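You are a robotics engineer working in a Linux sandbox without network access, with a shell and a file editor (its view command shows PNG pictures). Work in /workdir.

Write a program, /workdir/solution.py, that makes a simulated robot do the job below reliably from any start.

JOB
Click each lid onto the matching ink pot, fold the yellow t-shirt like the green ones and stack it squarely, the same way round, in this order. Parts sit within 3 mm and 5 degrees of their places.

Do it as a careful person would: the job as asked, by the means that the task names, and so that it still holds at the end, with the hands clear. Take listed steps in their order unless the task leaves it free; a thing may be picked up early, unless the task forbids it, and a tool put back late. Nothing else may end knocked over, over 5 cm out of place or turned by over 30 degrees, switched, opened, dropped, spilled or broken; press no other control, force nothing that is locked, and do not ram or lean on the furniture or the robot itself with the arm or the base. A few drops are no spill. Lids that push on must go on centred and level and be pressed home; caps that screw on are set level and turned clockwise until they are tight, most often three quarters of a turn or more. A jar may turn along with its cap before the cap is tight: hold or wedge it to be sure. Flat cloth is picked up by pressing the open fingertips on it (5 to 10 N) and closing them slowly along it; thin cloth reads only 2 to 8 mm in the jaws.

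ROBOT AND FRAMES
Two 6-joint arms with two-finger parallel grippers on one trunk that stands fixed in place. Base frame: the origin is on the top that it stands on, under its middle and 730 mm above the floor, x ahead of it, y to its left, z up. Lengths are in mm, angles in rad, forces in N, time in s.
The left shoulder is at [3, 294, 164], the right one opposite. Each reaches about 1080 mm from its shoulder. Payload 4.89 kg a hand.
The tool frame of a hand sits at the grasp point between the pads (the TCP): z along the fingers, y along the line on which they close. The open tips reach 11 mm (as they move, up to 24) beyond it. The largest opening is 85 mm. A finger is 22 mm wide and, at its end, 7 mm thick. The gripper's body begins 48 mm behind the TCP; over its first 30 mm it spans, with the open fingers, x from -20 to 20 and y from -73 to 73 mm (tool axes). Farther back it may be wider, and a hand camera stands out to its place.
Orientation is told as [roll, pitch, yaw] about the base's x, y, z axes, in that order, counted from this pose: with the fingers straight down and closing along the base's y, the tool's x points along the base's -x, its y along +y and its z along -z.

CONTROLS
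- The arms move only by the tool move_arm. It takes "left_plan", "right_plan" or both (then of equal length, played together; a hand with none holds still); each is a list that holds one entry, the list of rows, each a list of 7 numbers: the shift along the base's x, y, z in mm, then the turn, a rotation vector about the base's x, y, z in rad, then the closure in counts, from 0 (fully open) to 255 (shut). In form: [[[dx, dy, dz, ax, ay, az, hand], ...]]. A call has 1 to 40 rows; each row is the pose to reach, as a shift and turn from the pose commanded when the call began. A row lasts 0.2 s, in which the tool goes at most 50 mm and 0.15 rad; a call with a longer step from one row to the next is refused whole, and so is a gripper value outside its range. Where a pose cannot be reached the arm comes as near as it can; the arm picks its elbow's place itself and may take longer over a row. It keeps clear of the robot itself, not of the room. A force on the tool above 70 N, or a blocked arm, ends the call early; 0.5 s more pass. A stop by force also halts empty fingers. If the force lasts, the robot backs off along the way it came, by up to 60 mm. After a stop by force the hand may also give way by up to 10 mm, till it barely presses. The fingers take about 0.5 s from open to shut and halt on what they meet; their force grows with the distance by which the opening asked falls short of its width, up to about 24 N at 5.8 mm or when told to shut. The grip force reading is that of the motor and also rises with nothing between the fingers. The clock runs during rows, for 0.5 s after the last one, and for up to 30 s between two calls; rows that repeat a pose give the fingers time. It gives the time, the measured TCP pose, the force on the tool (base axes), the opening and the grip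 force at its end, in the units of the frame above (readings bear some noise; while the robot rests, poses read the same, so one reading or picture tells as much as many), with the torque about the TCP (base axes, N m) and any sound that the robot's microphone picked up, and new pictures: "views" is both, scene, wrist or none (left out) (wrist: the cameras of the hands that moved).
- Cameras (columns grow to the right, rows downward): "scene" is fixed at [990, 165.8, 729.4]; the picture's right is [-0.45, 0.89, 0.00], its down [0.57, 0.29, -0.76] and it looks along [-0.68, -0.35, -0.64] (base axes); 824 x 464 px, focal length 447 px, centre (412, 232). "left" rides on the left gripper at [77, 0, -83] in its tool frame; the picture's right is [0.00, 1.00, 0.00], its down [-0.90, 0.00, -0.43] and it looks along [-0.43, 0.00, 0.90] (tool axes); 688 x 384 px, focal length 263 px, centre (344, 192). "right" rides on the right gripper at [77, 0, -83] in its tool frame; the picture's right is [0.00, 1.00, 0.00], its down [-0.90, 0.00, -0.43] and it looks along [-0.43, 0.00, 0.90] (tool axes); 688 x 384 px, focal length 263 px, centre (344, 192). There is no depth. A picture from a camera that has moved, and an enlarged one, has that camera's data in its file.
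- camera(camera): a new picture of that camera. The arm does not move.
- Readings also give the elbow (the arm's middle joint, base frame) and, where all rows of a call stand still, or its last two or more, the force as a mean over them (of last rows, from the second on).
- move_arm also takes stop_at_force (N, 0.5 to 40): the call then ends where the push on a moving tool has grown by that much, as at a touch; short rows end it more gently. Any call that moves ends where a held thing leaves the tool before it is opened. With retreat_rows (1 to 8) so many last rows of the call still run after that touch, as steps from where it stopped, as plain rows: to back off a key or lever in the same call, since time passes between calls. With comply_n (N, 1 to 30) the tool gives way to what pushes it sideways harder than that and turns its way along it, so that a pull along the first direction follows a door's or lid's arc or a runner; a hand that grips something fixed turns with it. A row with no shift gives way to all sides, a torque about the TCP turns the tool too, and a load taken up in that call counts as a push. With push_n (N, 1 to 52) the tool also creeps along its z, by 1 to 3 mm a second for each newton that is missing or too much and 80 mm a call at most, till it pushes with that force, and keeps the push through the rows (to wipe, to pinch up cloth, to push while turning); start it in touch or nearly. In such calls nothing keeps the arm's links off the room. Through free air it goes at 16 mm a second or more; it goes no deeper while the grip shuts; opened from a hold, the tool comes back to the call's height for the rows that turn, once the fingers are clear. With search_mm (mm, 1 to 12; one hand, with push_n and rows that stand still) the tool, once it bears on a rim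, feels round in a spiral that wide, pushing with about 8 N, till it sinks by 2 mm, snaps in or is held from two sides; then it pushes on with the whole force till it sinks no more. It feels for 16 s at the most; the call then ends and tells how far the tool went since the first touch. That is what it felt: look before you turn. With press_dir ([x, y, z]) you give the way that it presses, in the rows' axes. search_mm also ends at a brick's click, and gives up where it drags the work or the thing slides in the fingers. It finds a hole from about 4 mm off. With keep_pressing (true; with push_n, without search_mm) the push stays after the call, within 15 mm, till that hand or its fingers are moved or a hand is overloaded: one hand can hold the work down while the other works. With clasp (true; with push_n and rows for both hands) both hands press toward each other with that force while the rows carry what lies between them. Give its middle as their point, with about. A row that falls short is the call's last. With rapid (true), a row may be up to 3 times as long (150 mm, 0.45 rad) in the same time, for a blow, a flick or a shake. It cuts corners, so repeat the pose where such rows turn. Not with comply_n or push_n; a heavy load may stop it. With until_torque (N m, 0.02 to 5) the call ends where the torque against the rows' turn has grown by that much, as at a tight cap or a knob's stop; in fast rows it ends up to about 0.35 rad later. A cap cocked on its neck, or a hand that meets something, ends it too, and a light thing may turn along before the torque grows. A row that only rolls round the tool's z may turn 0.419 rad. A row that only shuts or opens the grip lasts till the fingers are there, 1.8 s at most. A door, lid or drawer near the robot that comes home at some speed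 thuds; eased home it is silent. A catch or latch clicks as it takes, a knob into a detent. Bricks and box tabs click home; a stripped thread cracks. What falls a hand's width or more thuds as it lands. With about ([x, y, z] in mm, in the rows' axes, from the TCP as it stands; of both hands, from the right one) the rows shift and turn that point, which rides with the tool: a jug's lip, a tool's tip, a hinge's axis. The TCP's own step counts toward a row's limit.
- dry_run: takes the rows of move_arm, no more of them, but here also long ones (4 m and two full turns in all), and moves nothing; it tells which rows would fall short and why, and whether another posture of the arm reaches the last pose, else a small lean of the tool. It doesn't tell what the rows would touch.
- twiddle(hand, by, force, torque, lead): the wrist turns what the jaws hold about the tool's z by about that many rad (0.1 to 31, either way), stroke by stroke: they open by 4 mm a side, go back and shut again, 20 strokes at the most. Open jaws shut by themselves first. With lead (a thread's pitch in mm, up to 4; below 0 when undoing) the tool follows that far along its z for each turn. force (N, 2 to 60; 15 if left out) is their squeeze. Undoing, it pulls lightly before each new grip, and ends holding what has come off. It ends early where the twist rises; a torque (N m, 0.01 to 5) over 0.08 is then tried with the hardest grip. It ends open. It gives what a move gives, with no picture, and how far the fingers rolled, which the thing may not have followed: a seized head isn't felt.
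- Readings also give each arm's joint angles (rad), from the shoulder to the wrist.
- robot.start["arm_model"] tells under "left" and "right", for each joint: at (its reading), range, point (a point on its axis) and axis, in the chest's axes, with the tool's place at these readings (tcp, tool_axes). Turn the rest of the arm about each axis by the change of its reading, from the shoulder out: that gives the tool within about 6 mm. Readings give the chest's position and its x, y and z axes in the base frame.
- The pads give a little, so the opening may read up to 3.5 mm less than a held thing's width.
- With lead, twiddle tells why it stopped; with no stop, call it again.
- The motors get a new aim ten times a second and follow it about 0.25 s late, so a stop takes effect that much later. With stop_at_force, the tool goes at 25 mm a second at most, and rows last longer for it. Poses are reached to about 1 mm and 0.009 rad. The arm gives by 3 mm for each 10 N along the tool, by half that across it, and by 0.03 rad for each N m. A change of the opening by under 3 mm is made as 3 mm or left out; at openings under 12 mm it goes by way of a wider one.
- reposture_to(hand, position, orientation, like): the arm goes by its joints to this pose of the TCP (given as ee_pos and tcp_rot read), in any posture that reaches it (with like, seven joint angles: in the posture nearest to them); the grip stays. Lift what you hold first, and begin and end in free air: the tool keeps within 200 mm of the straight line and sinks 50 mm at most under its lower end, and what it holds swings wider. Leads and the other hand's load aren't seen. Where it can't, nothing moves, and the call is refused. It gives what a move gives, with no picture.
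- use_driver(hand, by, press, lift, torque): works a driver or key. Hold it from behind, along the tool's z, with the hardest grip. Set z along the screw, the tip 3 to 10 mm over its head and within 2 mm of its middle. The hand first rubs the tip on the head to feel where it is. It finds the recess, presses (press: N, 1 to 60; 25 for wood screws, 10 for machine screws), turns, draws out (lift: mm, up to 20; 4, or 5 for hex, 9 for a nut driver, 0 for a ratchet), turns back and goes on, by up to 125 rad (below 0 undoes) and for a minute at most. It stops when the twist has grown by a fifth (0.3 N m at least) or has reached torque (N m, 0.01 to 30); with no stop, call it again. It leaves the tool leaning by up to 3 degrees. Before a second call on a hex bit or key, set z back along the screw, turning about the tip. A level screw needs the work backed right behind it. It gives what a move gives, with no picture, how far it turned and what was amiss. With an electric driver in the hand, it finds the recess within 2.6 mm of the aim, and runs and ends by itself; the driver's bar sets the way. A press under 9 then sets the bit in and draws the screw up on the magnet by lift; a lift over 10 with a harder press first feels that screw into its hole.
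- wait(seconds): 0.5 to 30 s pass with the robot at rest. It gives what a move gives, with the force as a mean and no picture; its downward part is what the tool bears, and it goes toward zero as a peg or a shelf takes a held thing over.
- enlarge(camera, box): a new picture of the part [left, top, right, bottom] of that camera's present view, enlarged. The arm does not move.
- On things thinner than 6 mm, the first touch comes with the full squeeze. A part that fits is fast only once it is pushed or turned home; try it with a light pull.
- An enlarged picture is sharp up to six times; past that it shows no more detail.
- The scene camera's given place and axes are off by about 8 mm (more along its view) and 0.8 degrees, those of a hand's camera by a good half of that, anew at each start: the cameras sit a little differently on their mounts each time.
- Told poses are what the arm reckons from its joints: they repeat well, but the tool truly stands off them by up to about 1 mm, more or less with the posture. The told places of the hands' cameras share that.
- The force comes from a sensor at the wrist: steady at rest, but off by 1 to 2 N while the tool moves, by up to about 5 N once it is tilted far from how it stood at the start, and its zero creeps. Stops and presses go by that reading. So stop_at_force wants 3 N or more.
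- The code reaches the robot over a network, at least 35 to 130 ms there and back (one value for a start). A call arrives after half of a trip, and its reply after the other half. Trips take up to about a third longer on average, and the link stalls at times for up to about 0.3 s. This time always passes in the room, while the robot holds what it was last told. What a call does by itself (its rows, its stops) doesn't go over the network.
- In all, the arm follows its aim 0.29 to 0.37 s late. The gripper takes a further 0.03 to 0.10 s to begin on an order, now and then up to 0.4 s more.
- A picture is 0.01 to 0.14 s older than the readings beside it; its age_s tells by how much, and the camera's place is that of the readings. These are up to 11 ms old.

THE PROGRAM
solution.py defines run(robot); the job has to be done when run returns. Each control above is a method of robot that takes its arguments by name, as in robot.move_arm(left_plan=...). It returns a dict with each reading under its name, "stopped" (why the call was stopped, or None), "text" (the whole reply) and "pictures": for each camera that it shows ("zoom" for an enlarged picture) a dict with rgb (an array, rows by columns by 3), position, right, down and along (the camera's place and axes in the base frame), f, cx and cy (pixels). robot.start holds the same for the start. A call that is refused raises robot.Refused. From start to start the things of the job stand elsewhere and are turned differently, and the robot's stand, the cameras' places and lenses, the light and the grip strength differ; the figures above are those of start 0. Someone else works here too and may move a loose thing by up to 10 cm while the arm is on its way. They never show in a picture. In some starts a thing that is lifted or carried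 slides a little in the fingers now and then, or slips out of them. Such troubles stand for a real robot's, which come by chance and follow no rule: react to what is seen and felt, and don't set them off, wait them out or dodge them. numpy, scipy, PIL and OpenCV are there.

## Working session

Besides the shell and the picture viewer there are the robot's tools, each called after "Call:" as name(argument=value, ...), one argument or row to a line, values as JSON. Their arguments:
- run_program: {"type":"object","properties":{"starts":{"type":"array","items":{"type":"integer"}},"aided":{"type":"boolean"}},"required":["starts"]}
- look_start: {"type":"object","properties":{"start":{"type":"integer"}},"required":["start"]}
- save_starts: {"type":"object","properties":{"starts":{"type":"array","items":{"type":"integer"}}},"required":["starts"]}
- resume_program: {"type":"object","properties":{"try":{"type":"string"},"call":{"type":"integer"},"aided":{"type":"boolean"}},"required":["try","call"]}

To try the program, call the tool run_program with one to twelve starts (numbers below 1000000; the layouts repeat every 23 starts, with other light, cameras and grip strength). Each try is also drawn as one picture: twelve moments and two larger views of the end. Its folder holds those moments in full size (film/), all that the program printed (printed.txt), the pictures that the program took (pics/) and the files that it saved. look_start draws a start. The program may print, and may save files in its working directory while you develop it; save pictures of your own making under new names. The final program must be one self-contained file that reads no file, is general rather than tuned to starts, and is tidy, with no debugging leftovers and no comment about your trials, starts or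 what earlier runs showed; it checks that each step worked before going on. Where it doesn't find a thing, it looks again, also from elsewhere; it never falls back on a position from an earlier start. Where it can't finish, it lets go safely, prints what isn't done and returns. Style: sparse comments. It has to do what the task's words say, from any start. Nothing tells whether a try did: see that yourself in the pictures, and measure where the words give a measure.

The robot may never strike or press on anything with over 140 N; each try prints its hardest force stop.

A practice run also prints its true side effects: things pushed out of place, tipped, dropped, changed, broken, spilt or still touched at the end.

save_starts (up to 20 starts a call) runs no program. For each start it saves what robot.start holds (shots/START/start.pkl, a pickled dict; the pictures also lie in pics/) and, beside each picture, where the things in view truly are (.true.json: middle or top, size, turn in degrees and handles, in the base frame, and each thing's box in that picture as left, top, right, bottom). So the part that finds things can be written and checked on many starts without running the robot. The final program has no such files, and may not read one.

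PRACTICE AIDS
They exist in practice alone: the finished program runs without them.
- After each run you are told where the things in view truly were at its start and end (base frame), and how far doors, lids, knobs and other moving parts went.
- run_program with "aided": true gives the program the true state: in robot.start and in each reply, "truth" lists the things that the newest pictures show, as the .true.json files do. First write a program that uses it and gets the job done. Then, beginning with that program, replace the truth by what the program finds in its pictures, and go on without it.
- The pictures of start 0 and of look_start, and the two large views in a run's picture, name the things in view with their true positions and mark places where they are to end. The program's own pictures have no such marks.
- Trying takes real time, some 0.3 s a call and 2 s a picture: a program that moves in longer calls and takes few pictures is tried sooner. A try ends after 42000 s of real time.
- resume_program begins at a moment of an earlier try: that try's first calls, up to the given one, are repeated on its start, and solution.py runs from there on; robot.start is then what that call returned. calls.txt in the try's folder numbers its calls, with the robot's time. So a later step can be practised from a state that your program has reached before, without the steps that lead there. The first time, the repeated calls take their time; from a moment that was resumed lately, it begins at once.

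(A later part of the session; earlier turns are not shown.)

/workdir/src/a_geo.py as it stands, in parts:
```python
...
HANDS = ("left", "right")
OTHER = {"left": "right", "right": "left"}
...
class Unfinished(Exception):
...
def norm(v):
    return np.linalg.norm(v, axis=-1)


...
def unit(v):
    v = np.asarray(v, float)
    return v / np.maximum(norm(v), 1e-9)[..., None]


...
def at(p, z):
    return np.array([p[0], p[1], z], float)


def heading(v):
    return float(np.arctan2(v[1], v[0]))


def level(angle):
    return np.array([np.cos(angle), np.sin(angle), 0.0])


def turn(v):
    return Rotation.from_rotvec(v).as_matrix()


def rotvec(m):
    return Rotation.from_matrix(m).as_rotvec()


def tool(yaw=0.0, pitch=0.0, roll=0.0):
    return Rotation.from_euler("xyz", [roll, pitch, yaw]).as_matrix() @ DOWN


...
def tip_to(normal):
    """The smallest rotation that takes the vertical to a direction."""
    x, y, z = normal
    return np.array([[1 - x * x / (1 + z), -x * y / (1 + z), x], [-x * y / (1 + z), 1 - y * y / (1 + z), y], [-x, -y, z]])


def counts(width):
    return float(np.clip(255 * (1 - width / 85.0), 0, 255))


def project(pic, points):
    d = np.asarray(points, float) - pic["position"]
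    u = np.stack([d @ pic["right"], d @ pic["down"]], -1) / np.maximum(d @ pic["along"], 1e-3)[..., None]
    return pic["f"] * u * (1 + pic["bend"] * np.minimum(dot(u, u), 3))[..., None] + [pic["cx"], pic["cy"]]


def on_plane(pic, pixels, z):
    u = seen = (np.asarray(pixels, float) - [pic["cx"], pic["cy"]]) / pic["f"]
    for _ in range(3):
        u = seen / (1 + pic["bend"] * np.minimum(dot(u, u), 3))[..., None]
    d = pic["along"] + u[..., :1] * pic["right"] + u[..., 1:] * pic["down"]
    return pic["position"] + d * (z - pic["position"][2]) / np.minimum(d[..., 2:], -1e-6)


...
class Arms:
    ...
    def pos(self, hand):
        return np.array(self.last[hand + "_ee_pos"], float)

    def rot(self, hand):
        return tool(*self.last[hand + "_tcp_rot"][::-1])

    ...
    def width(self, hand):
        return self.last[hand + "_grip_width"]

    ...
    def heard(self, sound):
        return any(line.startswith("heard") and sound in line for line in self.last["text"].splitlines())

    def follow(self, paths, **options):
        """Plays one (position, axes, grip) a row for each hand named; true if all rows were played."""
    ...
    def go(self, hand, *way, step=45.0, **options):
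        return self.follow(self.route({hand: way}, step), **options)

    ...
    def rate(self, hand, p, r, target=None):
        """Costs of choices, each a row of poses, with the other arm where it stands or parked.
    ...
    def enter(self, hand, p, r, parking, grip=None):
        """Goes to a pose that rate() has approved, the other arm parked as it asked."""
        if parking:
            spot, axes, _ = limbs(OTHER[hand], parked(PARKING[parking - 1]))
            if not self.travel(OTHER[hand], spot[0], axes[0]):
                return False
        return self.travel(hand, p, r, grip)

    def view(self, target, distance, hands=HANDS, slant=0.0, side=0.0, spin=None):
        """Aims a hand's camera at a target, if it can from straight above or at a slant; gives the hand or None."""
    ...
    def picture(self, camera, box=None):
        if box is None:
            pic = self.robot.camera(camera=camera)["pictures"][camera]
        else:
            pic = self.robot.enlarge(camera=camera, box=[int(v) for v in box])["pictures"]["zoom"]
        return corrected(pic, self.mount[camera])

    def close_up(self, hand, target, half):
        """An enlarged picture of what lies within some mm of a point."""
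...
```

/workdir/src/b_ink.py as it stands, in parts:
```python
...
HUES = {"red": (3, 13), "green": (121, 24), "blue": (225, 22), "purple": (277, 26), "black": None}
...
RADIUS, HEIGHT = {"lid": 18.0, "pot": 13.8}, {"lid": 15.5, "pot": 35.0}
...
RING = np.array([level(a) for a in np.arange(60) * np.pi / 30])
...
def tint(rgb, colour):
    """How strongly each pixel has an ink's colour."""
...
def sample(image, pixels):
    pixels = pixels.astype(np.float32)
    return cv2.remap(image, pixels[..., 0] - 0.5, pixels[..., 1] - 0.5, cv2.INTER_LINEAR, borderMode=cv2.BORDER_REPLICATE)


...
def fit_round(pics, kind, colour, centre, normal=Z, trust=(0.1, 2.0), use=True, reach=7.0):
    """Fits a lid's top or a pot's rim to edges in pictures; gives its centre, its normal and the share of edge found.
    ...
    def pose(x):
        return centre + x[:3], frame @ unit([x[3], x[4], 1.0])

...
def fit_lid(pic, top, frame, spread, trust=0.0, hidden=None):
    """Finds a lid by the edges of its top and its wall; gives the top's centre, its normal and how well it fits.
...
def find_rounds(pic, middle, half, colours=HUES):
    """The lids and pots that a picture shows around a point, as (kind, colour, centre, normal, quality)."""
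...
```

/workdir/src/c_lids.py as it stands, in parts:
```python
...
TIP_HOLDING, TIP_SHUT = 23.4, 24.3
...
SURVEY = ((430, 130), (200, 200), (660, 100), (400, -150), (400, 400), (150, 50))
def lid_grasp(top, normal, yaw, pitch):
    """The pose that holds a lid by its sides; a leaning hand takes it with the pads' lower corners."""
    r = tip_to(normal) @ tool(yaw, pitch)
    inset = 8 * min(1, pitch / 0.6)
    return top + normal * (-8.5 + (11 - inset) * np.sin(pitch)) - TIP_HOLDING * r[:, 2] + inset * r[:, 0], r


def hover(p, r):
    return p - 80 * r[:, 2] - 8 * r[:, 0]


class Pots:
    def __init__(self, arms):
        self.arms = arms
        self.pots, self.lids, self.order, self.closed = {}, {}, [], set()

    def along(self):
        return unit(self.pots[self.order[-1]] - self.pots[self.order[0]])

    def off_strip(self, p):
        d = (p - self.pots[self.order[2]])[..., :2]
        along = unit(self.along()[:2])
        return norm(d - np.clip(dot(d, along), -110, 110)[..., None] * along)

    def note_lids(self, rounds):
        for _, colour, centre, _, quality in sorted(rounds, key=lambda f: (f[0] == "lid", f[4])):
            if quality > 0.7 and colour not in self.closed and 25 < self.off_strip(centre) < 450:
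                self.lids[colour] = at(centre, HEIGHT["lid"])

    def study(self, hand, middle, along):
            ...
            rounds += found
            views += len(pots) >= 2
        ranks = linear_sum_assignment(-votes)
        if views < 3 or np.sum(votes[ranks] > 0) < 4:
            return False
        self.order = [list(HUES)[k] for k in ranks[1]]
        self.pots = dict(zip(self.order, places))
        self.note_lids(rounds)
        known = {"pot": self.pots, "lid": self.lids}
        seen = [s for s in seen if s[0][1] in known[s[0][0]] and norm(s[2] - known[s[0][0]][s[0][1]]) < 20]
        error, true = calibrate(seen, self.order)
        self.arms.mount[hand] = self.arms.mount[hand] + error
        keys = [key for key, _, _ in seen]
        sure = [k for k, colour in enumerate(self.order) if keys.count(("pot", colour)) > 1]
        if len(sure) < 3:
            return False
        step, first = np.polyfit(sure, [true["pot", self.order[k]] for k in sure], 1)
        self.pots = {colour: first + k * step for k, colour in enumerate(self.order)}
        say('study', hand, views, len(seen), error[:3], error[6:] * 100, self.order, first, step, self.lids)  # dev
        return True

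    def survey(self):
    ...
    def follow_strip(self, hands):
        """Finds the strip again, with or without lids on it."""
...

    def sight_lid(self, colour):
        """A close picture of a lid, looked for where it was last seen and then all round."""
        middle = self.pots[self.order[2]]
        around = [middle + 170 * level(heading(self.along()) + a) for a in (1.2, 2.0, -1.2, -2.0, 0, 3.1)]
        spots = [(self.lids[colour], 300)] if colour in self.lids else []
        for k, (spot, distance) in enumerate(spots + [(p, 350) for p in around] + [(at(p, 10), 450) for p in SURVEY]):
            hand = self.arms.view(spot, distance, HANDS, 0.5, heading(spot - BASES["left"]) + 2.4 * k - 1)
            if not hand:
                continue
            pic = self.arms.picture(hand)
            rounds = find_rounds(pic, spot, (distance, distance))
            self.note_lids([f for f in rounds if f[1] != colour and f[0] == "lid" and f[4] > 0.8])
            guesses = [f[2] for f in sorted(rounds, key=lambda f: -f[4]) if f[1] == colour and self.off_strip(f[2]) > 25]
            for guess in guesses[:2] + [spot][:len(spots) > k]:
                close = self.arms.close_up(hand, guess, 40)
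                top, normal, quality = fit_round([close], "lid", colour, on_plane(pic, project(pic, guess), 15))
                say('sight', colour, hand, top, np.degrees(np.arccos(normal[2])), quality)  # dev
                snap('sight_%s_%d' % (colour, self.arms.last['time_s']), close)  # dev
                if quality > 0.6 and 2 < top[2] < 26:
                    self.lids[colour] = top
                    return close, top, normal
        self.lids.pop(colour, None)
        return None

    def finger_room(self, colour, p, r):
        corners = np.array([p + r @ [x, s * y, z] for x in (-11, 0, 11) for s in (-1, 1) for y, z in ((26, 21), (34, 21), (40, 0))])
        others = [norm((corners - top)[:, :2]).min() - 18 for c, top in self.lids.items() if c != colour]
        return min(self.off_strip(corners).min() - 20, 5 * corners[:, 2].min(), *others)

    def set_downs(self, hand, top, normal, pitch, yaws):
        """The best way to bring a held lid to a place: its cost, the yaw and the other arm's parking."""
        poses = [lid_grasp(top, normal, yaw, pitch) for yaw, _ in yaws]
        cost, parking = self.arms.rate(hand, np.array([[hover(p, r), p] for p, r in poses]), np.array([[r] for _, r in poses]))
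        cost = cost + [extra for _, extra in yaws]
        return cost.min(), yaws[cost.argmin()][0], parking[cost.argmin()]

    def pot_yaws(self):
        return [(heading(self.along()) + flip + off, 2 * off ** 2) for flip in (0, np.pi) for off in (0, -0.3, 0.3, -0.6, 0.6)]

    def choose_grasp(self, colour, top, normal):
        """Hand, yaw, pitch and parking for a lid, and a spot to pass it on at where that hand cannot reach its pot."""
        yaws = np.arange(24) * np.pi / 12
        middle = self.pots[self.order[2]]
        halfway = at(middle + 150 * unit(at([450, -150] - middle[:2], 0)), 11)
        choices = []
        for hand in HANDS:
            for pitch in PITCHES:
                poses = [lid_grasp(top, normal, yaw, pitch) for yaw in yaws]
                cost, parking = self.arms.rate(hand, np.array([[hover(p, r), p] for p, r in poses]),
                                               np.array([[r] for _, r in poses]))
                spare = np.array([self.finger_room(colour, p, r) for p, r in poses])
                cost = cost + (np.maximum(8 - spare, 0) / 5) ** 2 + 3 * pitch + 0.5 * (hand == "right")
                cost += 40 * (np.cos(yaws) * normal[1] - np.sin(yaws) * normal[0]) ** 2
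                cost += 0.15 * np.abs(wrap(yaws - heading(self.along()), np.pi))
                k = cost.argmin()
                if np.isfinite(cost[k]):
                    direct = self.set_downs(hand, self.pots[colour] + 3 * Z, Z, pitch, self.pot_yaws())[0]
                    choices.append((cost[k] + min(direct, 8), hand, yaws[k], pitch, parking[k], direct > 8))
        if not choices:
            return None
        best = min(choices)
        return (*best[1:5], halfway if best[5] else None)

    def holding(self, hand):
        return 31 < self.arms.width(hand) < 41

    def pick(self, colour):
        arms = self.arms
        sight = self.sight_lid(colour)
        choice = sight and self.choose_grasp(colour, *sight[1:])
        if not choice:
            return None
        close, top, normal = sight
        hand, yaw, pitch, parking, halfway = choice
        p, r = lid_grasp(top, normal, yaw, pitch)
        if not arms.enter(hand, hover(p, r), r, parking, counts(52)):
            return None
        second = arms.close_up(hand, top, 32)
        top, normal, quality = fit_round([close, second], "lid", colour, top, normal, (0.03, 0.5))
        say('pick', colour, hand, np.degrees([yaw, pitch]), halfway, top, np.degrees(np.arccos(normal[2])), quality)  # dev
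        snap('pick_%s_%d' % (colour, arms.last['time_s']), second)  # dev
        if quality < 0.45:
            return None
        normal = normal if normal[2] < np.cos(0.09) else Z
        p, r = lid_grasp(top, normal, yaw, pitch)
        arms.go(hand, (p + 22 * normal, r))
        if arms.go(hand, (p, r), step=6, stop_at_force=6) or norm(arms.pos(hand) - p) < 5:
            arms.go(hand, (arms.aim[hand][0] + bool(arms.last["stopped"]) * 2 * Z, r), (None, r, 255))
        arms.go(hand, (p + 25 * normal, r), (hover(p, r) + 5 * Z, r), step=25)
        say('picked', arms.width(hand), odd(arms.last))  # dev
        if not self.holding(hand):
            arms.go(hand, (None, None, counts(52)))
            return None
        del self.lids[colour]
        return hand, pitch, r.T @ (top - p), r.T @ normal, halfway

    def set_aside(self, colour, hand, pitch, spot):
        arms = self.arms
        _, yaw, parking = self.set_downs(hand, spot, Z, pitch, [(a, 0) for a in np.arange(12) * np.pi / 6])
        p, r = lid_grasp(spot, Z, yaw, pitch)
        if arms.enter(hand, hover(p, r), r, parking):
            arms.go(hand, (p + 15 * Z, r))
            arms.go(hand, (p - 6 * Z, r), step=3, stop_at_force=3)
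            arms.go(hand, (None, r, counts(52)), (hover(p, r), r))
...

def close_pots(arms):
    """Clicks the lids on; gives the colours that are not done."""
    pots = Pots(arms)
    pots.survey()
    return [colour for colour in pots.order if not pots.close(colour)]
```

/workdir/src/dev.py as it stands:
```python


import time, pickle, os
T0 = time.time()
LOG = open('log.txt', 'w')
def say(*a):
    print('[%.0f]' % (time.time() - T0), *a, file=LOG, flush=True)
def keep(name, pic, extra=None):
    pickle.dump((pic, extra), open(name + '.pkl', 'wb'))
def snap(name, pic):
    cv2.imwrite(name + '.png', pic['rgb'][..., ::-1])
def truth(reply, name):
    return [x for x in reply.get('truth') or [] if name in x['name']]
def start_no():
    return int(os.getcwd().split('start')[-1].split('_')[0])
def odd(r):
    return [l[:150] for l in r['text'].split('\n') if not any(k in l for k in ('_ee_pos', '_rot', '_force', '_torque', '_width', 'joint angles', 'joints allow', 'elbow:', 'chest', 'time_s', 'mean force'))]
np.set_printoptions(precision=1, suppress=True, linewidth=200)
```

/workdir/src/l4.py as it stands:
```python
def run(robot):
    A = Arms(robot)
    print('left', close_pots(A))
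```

View /workdir/tmp/a.png

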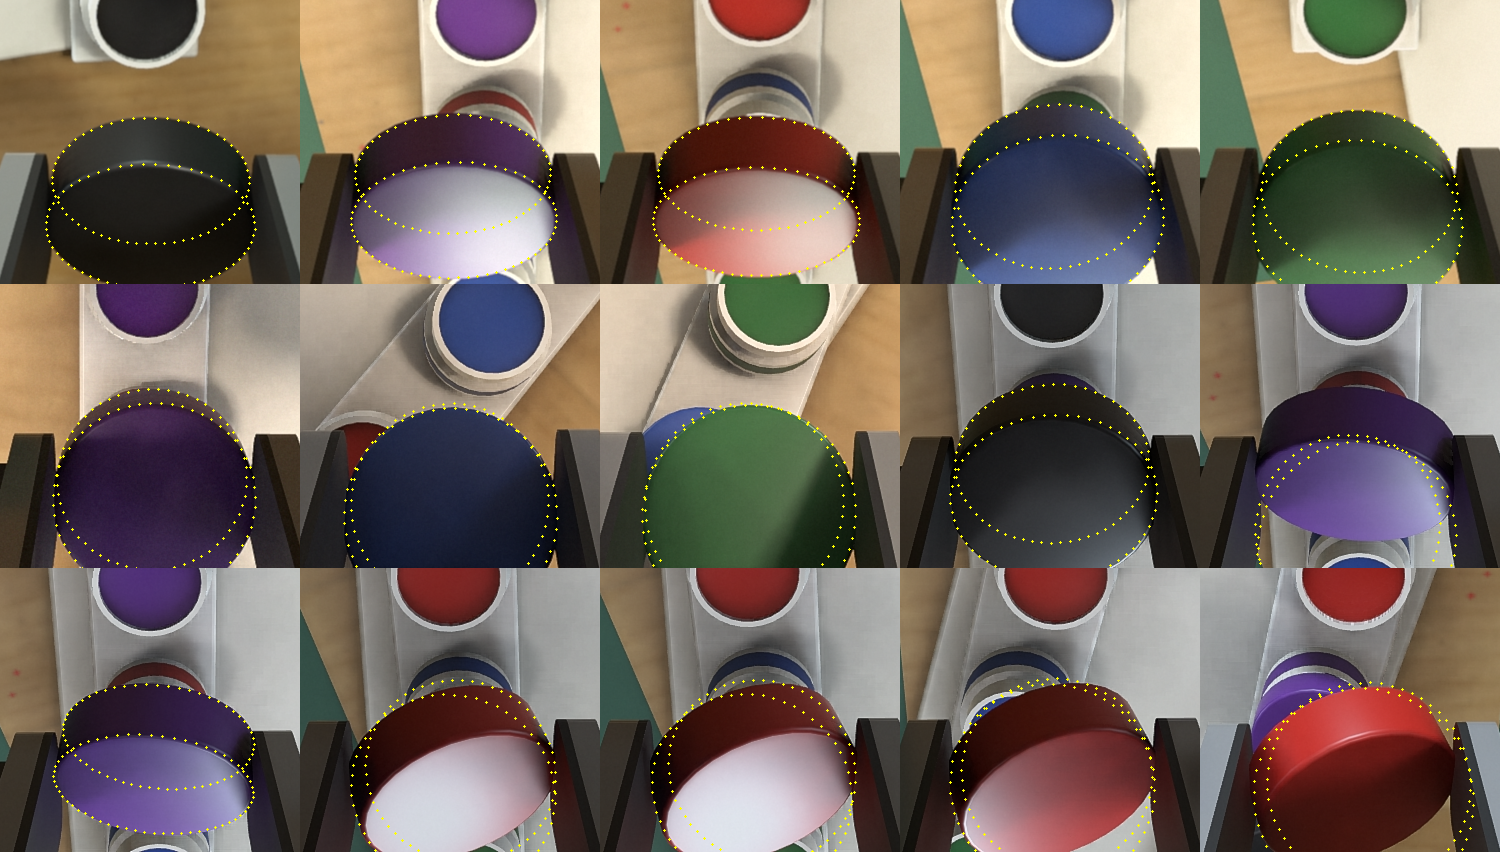

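```bash
cd /workdir; python - <<'E'
s=open('src/c_lids.py').read()
a=s.index('    def sight_lid'); b=s.index('    def finger_room')
s=s[:a]+'''    def measure_lid(self, hand, colour, guess, heights=()):
        """Measures a lid near a guess in a close picture, and notes it if it is there."""
        pic = self.arms.close_up(hand, guess, 34 + 8 * len(heights))
        guesses = [guess] + [on_plane(pic, project(pic, guess), z) for z in heights]
        top, normal, merit = max((fit_lid(pic, g, np.eye(3), np.array([8, 8, 5, 0.4, 0.4])) for g in guesses), key=lambda f: f[2])
        face = sample(pic["rgb"], project(pic, top + np.array([4.0, 8, 12, 16])[:, None, None] * (RING @ tip_to(normal).T)))
        tints = {c: np.percentile(tint(face, c), 80) for c in HUES if c != "black"}
        shown = max(tints, key=tints.get) if max(tints.values()) > 0.2 else "black"
        say('lid', colour, shown, hand, top, round(np.degrees(np.arccos(normal[2])), 1), round(merit, 2), 'err', self.arms.err(colour, top, normal))  # dev
        snap('lid_%s_%d' % (colour, self.arms.last['time_s']), pic)  # dev
        if merit < 0.47 or shown not in (colour, "black"):
            return False
        self.lids[colour] = top, normal if normal[2] < np.cos(0.12) else Z
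        return True

    def spot_lid(self, hand, colour, spot, span):
        """Looks for a lid in all that a hand's camera sees."""
        pic = self.arms.picture(hand)
        rounds = find_rounds(pic, spot, (span, span))
        self.note_lids([f for f in rounds if f[1] != colour and f[0] == "lid" and f[4] > 0.8])
        guesses = [on_plane(pic, project(pic, f[2]), 13) for f in sorted(rounds, key=lambda f: -f[4])
                   if f[1] == colour and (f[0] == "lid" or self.off_strip(f[2]) > 25)]
        return any(self.measure_lid(hand, colour, guess, (28, 43)) for guess in guesses[:2])

    def search_lid(self, colour, near):
        """Looks for a lid where it was last, round the strip and then all over the table."""
        middle = self.pots[self.order[2]]
        around = [(middle + 170 * level(heading(self.along()) + a), 330) for a in (1.3, -1.3, 0, 3.1, 2.2, -2.2)]
        spots = [(near, 260), (near, 330)] + around + [(spot, 430) for spot in SURVEY]
        for spot, distance in spots:
            self.looks += 1
            hand = self.arms.view(at(spot, 10), distance, HANDS, 0.3, 2.4 * self.looks)
            if hand and self.spot_lid(hand, colour, spot, distance):
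                return True
        return False

'''+s[b:]
a=s.index('    def holding'); b=s.index('def close_pots')
s=s[:a]+'''    def holding(self, hand):
        return 31 < self.arms.width(hand) < 41

    def approach(self, colour):
        """Brings a hand over a lid and measures it from there; gives the grasp."""
        arms = self.arms
        for _ in range(5):
            if colour not in self.lids and not self.search_lid(colour, self.was.get(colour, self.pots[colour])):
                raise Unfinished(f"the {colour} lid was not found")
            top, normal = self.lids.pop(colour)
            self.was[colour] = top
            choice = self.choose_grasp(colour, top, normal)
            if not choice:
                continue
            hand, yaw, pitch, parking, _ = choice
            p, r = lid_grasp(top, normal, yaw, pitch)
            if not arms.enter(hand, hover(p, r), r, parking, counts(52)):
                continue
            if self.measure_lid(hand, colour, top) or self.spot_lid(hand, colour, top, 200):
                if norm(self.lids[colour][0] - top) < 9 and self.lids[colour][1] @ normal > np.cos(0.1):
                    return choice
        return None

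    def pick(self, colour, hand, yaw, pitch):
        """Takes a lid; gives its top and its normal in the tool's axes."""
        arms = self.arms
        top, normal = self.lids[colour]
        p, r = lid_grasp(top, normal, yaw, pitch)
        arms.go(hand, (p + 22 * normal, r))
        if arms.go(hand, (p, r), step=6, stop_at_force=6) or norm(arms.pos(hand) - p) < 5:
            arms.go(hand, (arms.aim[hand][0] + bool(arms.last["stopped"]) * 2 * Z, r), (None, r, 255))
        arms.go(hand, (p + 25 * normal, r), (hover(p, r), r), step=25)
        say('picked', hand, np.degrees([yaw, pitch]), arms.width(hand), odd(arms.last))  # dev
        if not self.holding(hand):
            arms.go(hand, (hover(p, r), r, counts(52)))
            return None
        del self.lids[colour]
        return r.T @ (top - p), r.T @ normal

    def set_aside(self, colour, hand, pitch, held, facing):
        """Puts a held lid down on the table, where both hands reach it."""
        arms = self.arms
        middle = self.pots[self.order[2]]
        spots = [at(middle + d * level(heading([450, -150] - middle[:2]) + a), 12) for d in (130, 180) for a in (0, 0.5, -0.5)]
        spot = max(spots, key=lambda s: min([70, self.off_strip(s)] + [norm(s - lid[0]) for lid in self.lids.values()]))
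        _, yaw, parking = self.set_downs(hand, spot, Z, pitch, [(a, 0) for a in np.arange(12) * np.pi / 6])
        p, r = lid_grasp(spot, Z, yaw, pitch)
        if arms.enter(hand, hover(p, r), r, parking):
            r = turn(np.cross(r @ facing, Z)) @ r
            p = spot - r @ held
            arms.go(hand, (p + 18 * Z, r))
            arms.go(hand, (p - 8 * Z, r), step=3, stop_at_force=3)
            arms.go(hand, (None, r, counts(52)), (hover(p, r), r))
        self.lids[colour] = spot, Z

    def line_up(self, colour, hand, held, facing):
        """Measures the pot's rim and the held lid in one picture; gives the lid's place in the hand, or None."""
        arms = self.arms
        tcp, axes = arms.pose(hand)
        pic = arms.close_up(hand, 0.4 * self.pots[colour] + 0.6 * (tcp + axes @ held), 54)
        frame = np.stack([np.cross(axes[:, 1], axes @ facing), axes[:, 1], axes @ facing], 1)
        top, up, merit = fit_lid(pic, tcp + axes @ held, frame, np.array([9, 2.5, 5, 0.4, 0.08]), 0.01)
        rim, tilt, quality = fit_round([pic], "pot", colour, self.pots[colour], self.normal, (0.3, 2.0))
        say('seat', colour, 'rim', rim - self.pots[colour], round(np.degrees(np.arccos(tilt[2])), 1), round(quality, 2), 'lid', axes.T @ (top - tcp) - held, np.degrees(axes.T @ up - facing)[:2], round(merit, 2), 'err', arms.err(colour, top, up), arms.perr(self.order.index(colour), rim))  # dev
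        snap('seat_%s_%d' % (colour, arms.last['time_s']), pic)  # dev
        if quality < 0.6 or abs(rim[2] - self.pots[colour][2]) > 8:
            self.follow_strip((hand,))
            return None
        shift = at(rim - self.pots[colour], 0)
        self.pots = {c: place + shift for c, place in self.pots.items()}
        self.pots[colour], self.normal = rim, tilt if tilt[2] < np.cos(0.05) else Z
        return (axes.T @ (top - tcp), axes.T @ up) if merit > 0.45 else (held, facing)

    def lower(self, hand, p, r):
        """Lowers a held lid toward its seated pose; where it lands on the rim, it shifts toward the touch and tries again."""
        arms, normal = self.arms, self.normal
        shift = np.zeros(3)
        arms.go(hand, (p + 20 * normal, r))
        for _ in range(4):
            arms.go(hand, *[(p + shift + 12 * normal, r)] * 3)
            free = arms.force(hand), np.array(arms.last[hand + "_wrist_torque"])
            aim = p + shift - np.cross(normal, np.cross(arms.pos(hand) - p - shift, normal)).clip(-1.5, 1.5)
            arms.go(hand, (aim + 11 * normal, r), (aim - 8 * normal, r), step=2, stop_at_force=3.5)
            touched, height = bool(arms.last["stopped"]), (arms.pos(hand) - p) @ normal
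            self.snapped = arms.heard("snap")
            force, torque = arms.force(hand) - free[0], arms.last[hand + "_wrist_torque"] - free[1]
            say('touch', touched, round(height, 1), arms.pos(hand) - p, 'F', force, 'T', torque * 1000, odd(arms.last)[1:])  # dev
            if not touched or not self.holding(hand) or height > 11:
                break
            if height < 3.8:
                return True
            arms.go(hand, (arms.pos(hand) + 5 * normal, r))
            arm = self.pots_rim - arms.pos(hand)
            shift = shift + 1.8 * unit(np.cross(normal, 1000 * torque - np.cross(arm, force)))
        arms.go(hand, (p + shift + 35 * normal, r))
        return False

    def seat(self, colour, hand, pitch, held, facing):
        """Sets a held lid on its pot, and lets go only if it has sunk over the neck; gives its top."""
        arms = self.arms
        for attempt in range(4):
            yaws = self.pot_yaws()
            _, yaw, parking = self.set_downs(hand, self.pots[colour] + 3 * Z, self.normal, pitch, yaws[max(attempt - 1, 0)::1 + (attempt > 1)])
            p, r = lid_grasp(self.pots[colour] + 3 * Z, self.normal, yaw, pitch)
            arms.enter(hand, hover(p, r), r, parking)
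            if not self.holding(hand):
                return None
            place = self.line_up(colour, hand, held, facing)
            if place is None:
                continue
            held, facing = place
            r = tip_to(self.normal) @ tool(yaw, pitch)
            skew = np.cross(r @ facing, self.normal)
            if norm(skew) > 0.35:
                break
            r = turn(r[:, 1] * (skew @ r[:, 1]) * (norm(skew) > 0.06)) @ r
            self.pots_rim = self.pots[colour]
            if self.lower(hand, self.pots[colour] + 3 * self.normal - r @ held, r):
                top = arms.pos(hand) + arms.rot(hand) @ held
                arms.go(hand, (None, None, counts(48)), (None, None), (arms.aim[hand][0] + 30 * self.normal,))
                return top
        if self.holding(hand):
            self.set_aside(colour, hand, pitch, held, facing)
        return None

    def press(self, top, hands):
        """Presses a seated lid with the shut fingertips till it clicks."""
        arms, normal = self.arms, self.normal
        shapes = [(yaw, pitch) for pitch in (0.0, 0.15, 0.3, 0.5) for yaw in np.arange(24) * np.pi / 12]
        r = np.array([tip_to(normal) @ tool(*shape) for shape in shapes])
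        pitches = np.array(shapes)[:, 1]
        p = top - TIP_SHUT * r[..., 2] + 11 * (pitches > 0)[:, None] * r[..., 0]
        choices = []
        for rank, hand in enumerate(hands):
            cost, parking = arms.rate(hand, np.stack([p + 25 * normal, p], 1), r[:, None])
            cost = cost + 4 * pitches + (pitches > 0) + rank
            choices.append((cost.min(), hand, cost.argmin(), parking[cost.argmin()]))
        _, hand, k, parking = min(choices)
        p, r = p[k], r[k]
        if hand != hands[0] or parking or norm(arms.pos(hand) - p) > 60 or norm(rotvec(r @ arms.rot(hand).T)) > 0.6:
            arms.go(hands[0], (arms.pos(hands[0]) + 50 * Z,))
            if not arms.enter(hand, p + 60 * normal, r, parking, 255):
                return False
        arms.go(hand, (p + 20 * normal, r, 255), (p + 7 * normal, r))
        arms.go(hand, (p - 8 * normal, r), step=2, stop_at_force=4)
        if arms.last["stopped"]:
            for push in (26, 38, 50, 52):
                arms.follow({hand: [(*arms.aim[hand], 255)] * 6}, push_n=push, press_dir=(-normal).tolist())
                self.snapped |= arms.heard("snap")
                say('press', hand, np.degrees(pitches[k]), push, arms.pos(hand) - p, arms.force(hand), odd(arms.last))  # dev
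                if self.snapped:
                    break
        arms.go(hand, (p + 5 * normal, r), (p + 70 * normal, r), step=25)
        return self.snapped

    def close(self, colour):
        for _ in range(5):
            grasp = self.approach(colour)
            if not grasp:
                continue
            hand, yaw, pitch, _, relay = grasp
            held = self.pick(colour, hand, yaw, pitch)
            if held and relay:
                self.set_aside(colour, hand, pitch, *held)
            top = self.seat(colour, hand, pitch, *held) if held and not relay else None
            if top is not None:
                self.closed.add(colour)
                if self.press(top, (hand, OTHER[hand])):
                    return True
                self.follow_strip(HANDS)
                return self.press(self.pots[colour] + 3 * Z, (hand, OTHER[hand]))
        return False


'''+s[b:]
s=s.replace("""        self.pots, self.lids, self.order, self.closed = {}, {}, [], set()
""","""        self.pots, self.lids, self.was, self.order, self.closed = {}, {}, {}, [], set()
        self.normal, self.snapped, self.looks = Z, False, 0
""")
s=s.replace("""                self.lids[colour] = at(centre, HEIGHT["lid"])
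""","""                if colour not in self.lids or norm((self.lids[colour][0] - centre)[:2]) > 8:
                    self.lids[colour] = at(centre, HEIGHT["lid"]), Z
""")
s=s.replace("""known = {"pot": self.pots, "lid": self.lids}""","""known = {"pot": self.pots, "lid": {colour: lid[0] for colour, lid in self.lids.items()}}""")
s=s.replace("""        self.pots = {colour: first + k * step for k, colour in enumerate(self.order)}
        say('study', hand, views, len(seen), error[:3], error[6:] * 100, self.order, first, step, self.lids)  # dev
""","""        self.pots = {colour: first + k * step for k, colour in enumerate(self.order)}
        self.lids.update({colour: (at(p, 14), Z) for (kind, colour), p in true.items() if kind == "lid" and keys.count((kind, colour)) > 1})
        say('study', hand, views, len(seen), error[:3], error[6:] * 100, first, step, len(self.lids))  # dev
""")
s=s.replace("for c, top in self.lids.items() if c != colour]","for c, (top, _) in self.lids.items() if c != colour]")
s=s.replace('''        """Hand, yaw, pitch and parking for a lid, and a spot to pass it on at where that hand cannot reach its pot."""
        yaws = np.arange(24) * np.pi / 12
        middle = self.pots[self.order[2]]
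        halfway = at(middle + 150 * unit(at([450, -150] - middle[:2], 0)), 11)
''','''        """Hand, yaw, pitch and parking for a lid, and whether it has to be passed on to the other hand."""
        yaws = np.arange(24) * np.pi / 12
''')
s=s.replace("""        if not choices:
            return None
        best = min(choices)
        return (*best[1:5], halfway if best[5] else None)
""","""        return min(choices)[1:] if choices else None
""")
open('src/c_lids.py','w').write(s)
E
cat >> src/dev.py <<'E'
def _truth(self, name):
    r = self.robot.camera(camera='scene') if self.robot.start.get('truth') else {}
    t = truth(r, name)
    return t[0] if t else None
def _err(self, colour, top, normal):
    t = _truth(self, colour + ' pot lid')
    return t and (top - 5.5 * normal - t['centre'], t['tilt'])
def _perr(self, k, rim):
    t = _truth(self, 'ink pot strip')
    return t and (rim - t['centre'] - 52 * (k - 2) * level(np.radians(t['yaw'] - 90)), t['tilt'])
Arms.err, Arms.perr = _err, _perr
E
cat src/a_geo.py src/b_ink.py src/c_lids.py src/dev.py src/l4.py > solution.py; python -c "import ast;ast.parse(open('solution.py').read())"
```

```text
(no output)
```

Call:
run_program(
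  starts=[13,15,17,21],
  aided=true,
)

```text
start 13: the program ran to its end; ended at 501 s after 392 calls; force stops 0; side effects: none; picture: runs/014_start13/film.png
truly, at the start (base frame, mm): ink pot strip middle [527.0, 63.0, 21.0], turned 80.0 degrees; green pot lid middle [478.0, 179.0, 11.0], turned 126.0 degrees; blue pot lid middle [725.0, 151.0, 9.0], turned 110.0 degrees; red pot lid middle [410.0, 188.0, 11.0], turned -160.0 degrees; purple pot lid middle [644.0, 187.0, 11.0], turned -167.0 degrees; black pot lid middle [570.0, 181.0, 11.0], turned -73.0 degrees; yellow t-shirt middle [301.0, -618.0, 33.0], its own corners (two of the hem, then the upper outer ends) [[252.0, -607.0, 1.0], [317.0, -603.0, 1.0], [383.0, -591.0, 1.0], [241.0, -663.0, 1.0]], the middle of its top edge [343.0, -610.0, 40.0], 18% lying open; folded green t-shirt middle [610.0, -588.0, 31.0], turned 94.0 degrees; inking mat middle [560.0, 142.0, 3.0], turned 90.0 degrees; folded green t-shirt middle [609.0, -594.0, 10.0], turned 92.0 degrees
truly, at the end (base frame, mm): ink pot strip middle [537.0, 65.0, 21.0], turned 81.0 degrees; green pot lid middle [639.0, 47.0, 30.0], turned 131.0 degrees; blue pot lid middle [588.0, 54.0, 33.0], turned 109.0 degrees; red pot lid middle [537.0, 63.0, 33.0], turned -38.0 degrees; purple pot lid middle [485.0, 71.0, 34.0], turned -161.0 degrees; black pot lid middle [434.0, 79.0, 35.0], turned -83.0 degrees; yellow t-shirt middle [301.0, -618.0, 33.0], its own corners (two of the hem, then the upper outer ends) [[252.0, -607.0, 1.0], [317.0, -603.0, 1.0], [383.0, -591.0, 1.0], [241.0, -663.0, 1.0]], the middle of its top edge [343.0, -610.0, 40.0], 18% lying open; inking mat middle [562.0, 144.0, 3.0], turned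 90.0 degrees
left ['blue']

start 15: the program ran to its end; ended at 559 s after 355 calls; force stops 0; side effects: none; picture: runs/014_start15/film.png
truly, at the start (base frame, mm): ink pot strip middle [112.0, 166.0, 21.0], turned 147.0 degrees; green pot lid middle [27.0, 272.0, 11.0], turned 141.0 degrees; blue pot lid middle [205.0, 402.0, 11.0], turned 142.0 degrees; red pot lid middle [-32.0, 202.0, 9.0], turned 62.0 degrees; purple pot lid middle [212.0, 312.0, 11.0], turned 51.0 degrees; black pot lid middle [96.0, 303.0, 11.0], turned 131.0 degrees; yellow t-shirt middle [479.0, -420.0, 33.0], its own corners (two of the hem, then the upper outer ends) [[442.0, -453.0, 1.0], [477.0, -398.0, 1.0], [507.0, -338.0, 1.0], [480.0, -495.0, 1.0]], the middle of its top edge [498.0, -381.0, 39.0], 18% lying open; folded green t-shirt middle [684.0, -250.0, 31.0], turned 136.0 degrees; folded green t-shirt middle [687.0, -251.0, 10.0], turned 133.0 degrees
truly, at the end (base frame, mm): ink pot strip middle [112.0, 166.0, 21.0], turned 148.0 degrees; green pot lid middle [167.0, 254.0, 33.0], turned 155.0 degrees; blue pot lid middle [140.0, 210.0, 33.0], turned 72.0 degrees; red pot lid middle [112.0, 166.0, 33.0], turned 71.0 degrees; purple pot lid middle [84.0, 122.0, 33.0], turned -115.0 degrees; black pot lid middle [226.0, 111.0, 5.0], turned -154.0 degrees; yellow t-shirt middle [479.0, -420.0, 33.0], its own corners (two of the hem, then the upper outer ends) [[442.0, -453.0, 1.0], [477.0, -398.0, 1.0], [507.0, -338.0, 1.0], [480.0, -495.0, 1.0]], the middle of its top edge [498.0, -381.0, 39.0], 18% lying open; inking mat middle [124.0, 271.0, 3.0], turned 131.0 degrees
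left ['black']

start 17: the program ran to its end; ended at 182 s after 124 calls; force stops 0; side effects: none; picture: runs/014_start17/film.png
truly, at the start (base frame, mm): ink pot strip middle [608.0, 71.0, 21.0], turned 74.0 degrees; green pot lid middle [576.0, 208.0, 10.0], turned 67.0 degrees; blue pot lid middle [753.0, 117.0, 11.0], turned 74.0 degrees; red pot lid middle [515.0, 224.0, 10.0], turned 174.0 degrees; purple pot lid middle [692.0, 134.0, 11.0], turned 74.0 degrees; black pot lid middle [641.0, 187.0, 10.0], turned -6.0 degrees; yellow t-shirt middle [347.0, -614.0, 33.0], its own corners (two of the hem, then the upper outer ends) [[298.0, -603.0, 1.0], [363.0, -599.0, 1.0], [430.0, -588.0, 1.0], [287.0, -659.0, 1.0]], the middle of its top edge [389.0, -606.0, 40.0], 18% lying open; inking mat middle [620.0, 112.0, 3.0], turned 74.0 degrees; folded green t-shirt middle [663.0, -640.0, 31.0], turned 89.0 degrees; folded green t-shirt middle [664.0, -641.0, 10.0], turned 86.0 degrees
truly, at the end (base frame, mm): ink pot strip middle [610.0, 71.0, 21.0], turned 74.0 degrees; green pot lid middle [710.0, 42.0, 33.0], turned -6.0 degrees; blue pot lid middle [660.0, 56.0, 33.0], turned 72.0 degrees; red pot lid middle [610.0, 71.0, 33.0], turned 86.0 degrees; purple pot lid middle [560.0, 85.0, 33.0], turned 72.0 degrees; black pot lid middle [510.0, 100.0, 33.0], turned -97.0 degrees; yellow t-shirt middle [347.0, -614.0, 33.0], its own corners (two of the hem, then the upper outer ends) [[298.0, -603.0, 1.0], [363.0, -599.0, 1.0], [430.0, -588.0, 1.0], [287.0, -659.0, 1.0]], the middle of its top edge [389.0, -606.0, 40.0], 18% lying open; inking mat middle [620.0, 111.0, 3.0], turned 74.0 degrees
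left []

start 21: the program ran to its end; ended at 239 s after 166 calls; force stops 0; side effects: none; picture: runs/014_start21/film.png
truly, at the start (base frame, mm): ink pot strip middle [577.0, 72.0, 21.0], turned -107.0 degrees; green pot lid middle [454.0, 165.0, 10.0], turned 73.0 degrees; blue pot lid middle [766.0, 206.0, 11.0], turned 75.0 degrees; red pot lid middle [493.0, 220.0, 11.0], turned 93.0 degrees; purple pot lid middle [681.0, 169.0, 11.0], turned -56.0 degrees; black pot lid middle [614.0, 186.0, 11.0], turned 91.0 degrees; yellow t-shirt middle [360.0, -625.0, 33.0], its own corners (two of the hem, then the upper outer ends) [[310.0, -618.0, 1.0], [375.0, -609.0, 1.0], [440.0, -592.0, 1.0], [304.0, -675.0, 1.0]], the middle of its top edge [402.0, -614.0, 40.0], 19% lying open; inking mat middle [614.0, 144.0, 3.0], turned 91.0 degrees; folded green t-shirt middle [670.0, -615.0, 31.0], turned 88.0 degrees
truly, at the end (base frame, mm): ink pot strip middle [580.0, 73.0, 21.0], turned -105.0 degrees; green pot lid middle [480.0, 100.0, 33.0], turned 70.0 degrees; blue pot lid middle [530.0, 87.0, 33.0], turned 41.0 degrees; red pot lid middle [580.0, 73.0, 33.0], turned 168.0 degrees; purple pot lid middle [630.0, 60.0, 33.0], turned -59.0 degrees; black pot lid middle [681.0, 46.0, 33.0], turned 89.0 degrees; yellow t-shirt middle [360.0, -625.0, 33.0], its own corners (two of the hem, then the upper outer ends) [[310.0, -618.0, 1.0], [375.0, -609.0, 1.0], [440.0, -592.0, 1.0], [304.0, -675.0, 1.0]], the middle of its top edge [402.0, -614.0, 40.0], 19% lying open; inking mat middle [615.0, 144.0, 3.0], turned 91.0 degrees
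left []
```

```bash
cd /workdir; for s in 17 21; do echo == $s; grep -v "study" runs/014_start$s/log.txt | sed 's/array//g' | cut -c1-190; done
```

```text
== 17
[66] lid black black left [641.5 188.5  15.7] 16.1 0.63 err (([0.1, 0.1, 0.4]), 18)
[71] lid black black left [641.4 188.7  15.6] 17.5 0.67 err (([0. , 0.1, 0.3]), 18)
[80] picked left [75.  0.] 36.1 []
[88] seat black rim [ 0.7 -0.6 -0. ] 0.5 1.0 lid [-0.9 -0.3  0.8] [ 0.6 -0.9] 0.57 err (([ 0.6, -0.6, -0.2]), 1) (([ 0.9,  0.9, 14.4]), 0)
[95] touch True 0.6 [ 0.1 -0.1  0.6] F [-0.3  0.   0.7] T [-10. -40.  10.] []
[105] press left 0.0 26 [ 0.  -0.2 -1.5] [-5.8  1.1 26.1] ['heard: snap']
[110] lid purple purple left [692.5 134.7  17.2] 3.2 0.62 err (([0.2, 0.5, 0.8]), 0)
[117] picked left [345.   0.] 36.3 []
[121] seat purple rim [0.5 0.1 0.2] 0.6 1.0 lid [-2.2  0.3 -0.5] [-0.7  2.6] 0.57 err (([ 1.3, -0.2,  0.4]), 1) (([ 1.3,  0.7, 14.8]), 0)
[129] touch True 0.8 [-0.1 -0.3  0.8] F [ 0.2 -0.5  1.9] T [70. 10. 10.] []
[139] press left 0.0 26 [ 0.3  0.8 -2. ] [-7.7  2.8 26.9] ['heard: snap']
[144] lid red red left [515.7 225.3  16.1] 16.1 0.66 err (([ 0. , -0. ,  0.9]), 18)
[149] lid red red left [515.8 225.6  15.4] 17.8 0.65 err (([ 0.4, -0.1,  0.2]), 18)
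[158] picked left [75.  0.] 35.6 []
[167] seat red rim [ 0.4 -0.2  0.1] 0.3 1.0 lid [-0.8 -0.3 -0.2] [ 1.3 -0.8] 0.57 err (([ 0.7, -0.1, -1.5]), 1) (([ 0.5,  0.1, 14.8]), 0)
[175] touch True 0.3 [ 0.1 -0.2  0.3] F [0.  0.4 1.4] T [-40. -40. -10.] []
[183] press left 0.0 26 [ 0.   0.3 -1.3] [-7.5  3.2 27.3] ['heard: snap']
[189] lid blue blue left [752.6 117.4  16.9] 2.1 0.64 err (([-0.5,  0.3,  0.4]), 0)
[196] picked left [345.   0.] 36.3 []
[200] seat blue rim [0.4 0.  0. ] 0.4 1.0 lid [-2.6  0.  -2.6] [-1.   1.4] 0.58 err (([ 0.3, -0.4,  0.4]), 1) (([ 0.8, -0.2, 14.9]), 0)
[206] touch True 1.0 [-0.3  0.   1. ] F [-0.1  0.   1.1] T [ 10. -70.   0.] []
[216] press left 0.0 26 [ 0.3 -0.3 -2.4] [-7.3  2.6 25.8] ['heard: snap']
[221] lid green green left [576.  209.4  16.4] 16.0 0.62 err (([-0.7,  0. ,  1.1]), 16)
[226] lid green green left [576.3 209.3  15. ] 16.0 0.65 err (([-0.1, -0.2, -0.3]), 16)
[232] picked left [60.  0.] 35.6 []
[240] seat green rim [ 0.3 -0.1 -0.2] 0.5 1.0 lid [ 0.3 -0.1 -1.8] [ 1.7 -0.5] 0.56 err (([ 0.7, -0.5, -0.9]), 1) (([ 0.1, -0.7, 14.9]), 0)
[247] touch True 0.2 [-0.1  0.1  0.2] F [0.5 0.1 0.3] T [-50. -10.  20.] []
[256] press left 0.0 26 [ 0.3 -0.1 -2. ] [-7.4  1.3 26. ] ['heard: snap']
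== 21
[65] lid black black right [614.5 186.   14.9] 1.0 0.65 err (([ 0.6, -0.1, -1.6]), 0)
[73] picked right [345.   0.] 36.0 []
[79] seat black rim [ 0.4 -0.1 -2.1] 4.1 0.98 lid [-1.2 -0.1  2.2] [ 1.4 -0.2] 0.59 err (([ 1.7, -0.8, -3.3]), 0) (([ 1.2,  0.4, 13.3]), 0)
[87] touch True 3.3 [ 0.3 -0.1  3.3] F [-0.1  0.3  0.2] T [-30. -20. -10.] []
[98] press right 0.0 26 [ 1.2  1.2 -5.9] [-2.  -4.9 24.9] ['heard: snap']
[104] lid purple purple right [681.9 170.   15.5] 3.4 0.62 err (([ 0.6, -0.2, -1. ]), 0)
[110] picked right [345.   0.] 36.0 []
[115] seat purple rim [-0.1  1.5 -1.6] 2.5 1.0 lid [-0.2  0.4  0.6] [-1.8 -0.4] 0.54 err (([ 0.9,  0.1, -1.9]), 5) (([ 0.8,  1. , 13.4]), 0)
[122] touch True 5.6 [0.1 0.3 5.6] F [-0.5 -0.5 -0.3] T [ 60. -50.   0.] []
[128] touch True 6.1 [0.7 1.8 6.1] F [ 0.  -0.2  1.1] T [20. 30. 10.] []
[135] touch True 6.1 [0.3 2.6 6.1] F [0.2 0.1 0.7] T [-10.  20.  20.] []
[141] touch True 6.6 [-1.7  1.6  6.6] F [-0.5  0.3  1.2] T [-50. -70.  10.] []
[148] seat purple rim [ 0.5 -0.3 -1. ] 2.0 0.98 lid [-0.5 -0.5  1.5] [3.7 0.2] 0.53 err (([ 1.6, -0.7, -3.3]), 1) (([ 1.3, -0.3, 12.5]), 0)
[155] touch True 5.9 [0.7 0.3 5.9] F [-0.9  0.1  0.1] T [-60. -60.   0.] []
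[161] touch True 6.8 [ 1.8 -1.   6.8] F [ 0.2 -0.3  0.9] T [50. 20. 20.] []
[166] touch True 6.0 [0.3 0.7 6. ] F [ 0.  -0.5  1. ] T [  0.  80. -20.] []
[173] touch True 6.2 [-1.3  0.8  6.2] F [ 0.  -0.2  0.4] T [50. 30. 10.] []
[180] seat purple rim [ 0.   0.2 -0.5] 0.9 0.97 lid [ 0.3  0.1 -0.6] [-1.2  0.4] 0.54 err (([ 1.4,  0.1, -3.3]), 1) (([ 1.4, -0.1, 12. ]), 0)
[188] touch True 0.8 [0.2 0.1 0.8] F [ 0.2 -0.2  0.3] T [-10.  40.   0.] []
[196] press right 0.0 26 [ 0.  -1.1  0.2] [-6.1 -7.3 25.1] ['heard: snap']
[202] lid red red right [494.1 221.9  14.1] 14.6 0.63 err (([ 0.9, -0.5, -1.3]), 17)
[207] lid red red right [493.3 220.8  13.8] 16.4 0.65 err (([ 0.6, -1.7, -1.5]), 17)
[216] picked right [270.   0.] 36.4 []
[223] seat red rim [ 0.6 -0.2 -1.7] 1.3 0.95 lid [-1.6 -0.   0.8] [-2.   1.3] 0.57 err (([ 1.3, -0.5, -2.5]), 2) (([ 1.2, -0.5, 13.1]), 0)
[230] touch True 0.8 [0.3 0.3 0.8] F [-0.1 -0.7  0.7] T [ 70. -20. -10.] []
[239] press right 0.0 26 [ 0.2  0.1 -0.2] [-6.6 -4.1 26.3] ['heard: snap']
[253] lid blue blue left [766.5 208.3  16.2] 19.2 0.66 err (([-0.2, -0.3, -0. ]), 18)
[257] lid blue blue left [766.7 208.5  15.3] 18.3 0.67 err (([ 0.1, -0.3, -0.9]), 18)
[265] picked left [15.  0.] 36.4 []
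[286] seat blue rim [ 0.  -1.5 -2. ] 2.5 1.0 lid [-0.6  0.4  3.1] [0.4 2.8] 0.55 err (([ 0.6, -0.6, -2.8]), 0) (([ 1.7, -0.3, 12.6]), 0)
[294] touch True 0.7 [0.3 0.3 0.7] F [0.1 0.7 0.2] T [-100.   20.   20.] []
[303] press left 0.0 26 [ 0.3 -0.6  0.2] [-6.4  3.5 24.8] ['heard: snap']
[308] lid green green left [453.3 164.7  13.1] 25.3 0.63 err (([ 1.2, -1.6, -1.9]), 16)
[312] lid green green left [453.5 164.2  14.9] 16.2 0.55 err (([ 1.1, -0.8, -0.3]), 16)
[315] lid green green left [454.  164.4  14.2] 16.4 0.56 err (([ 1.5, -0.5, -1.1]), 16)
[323] picked left [345.   0.] 36.4 []
[327] seat green rim [-0.1 -1.6 -1.7] 2.0 1.0 lid [-2.2  0.5 -0.3] [-1.9  1.7] 0.57 err (([ 0.6, -0.5, -1.8]), 1) (([ 1.1, -0.2, 12.6]), 0)
[333] touch True 1.6 [0.6 0.3 1.6] F [-0.2  0.1  0.3] T [ 10. -10. -10.] []
[342] press left 0.0 26 [ 0.1 -0.3 -0.2] [-5.7  3.  25.7] []
[346] press left 0.0 38 [ 0.4 -0.3 -1.1] [-7.7  3.8 37.8] ['heard: snap']
```

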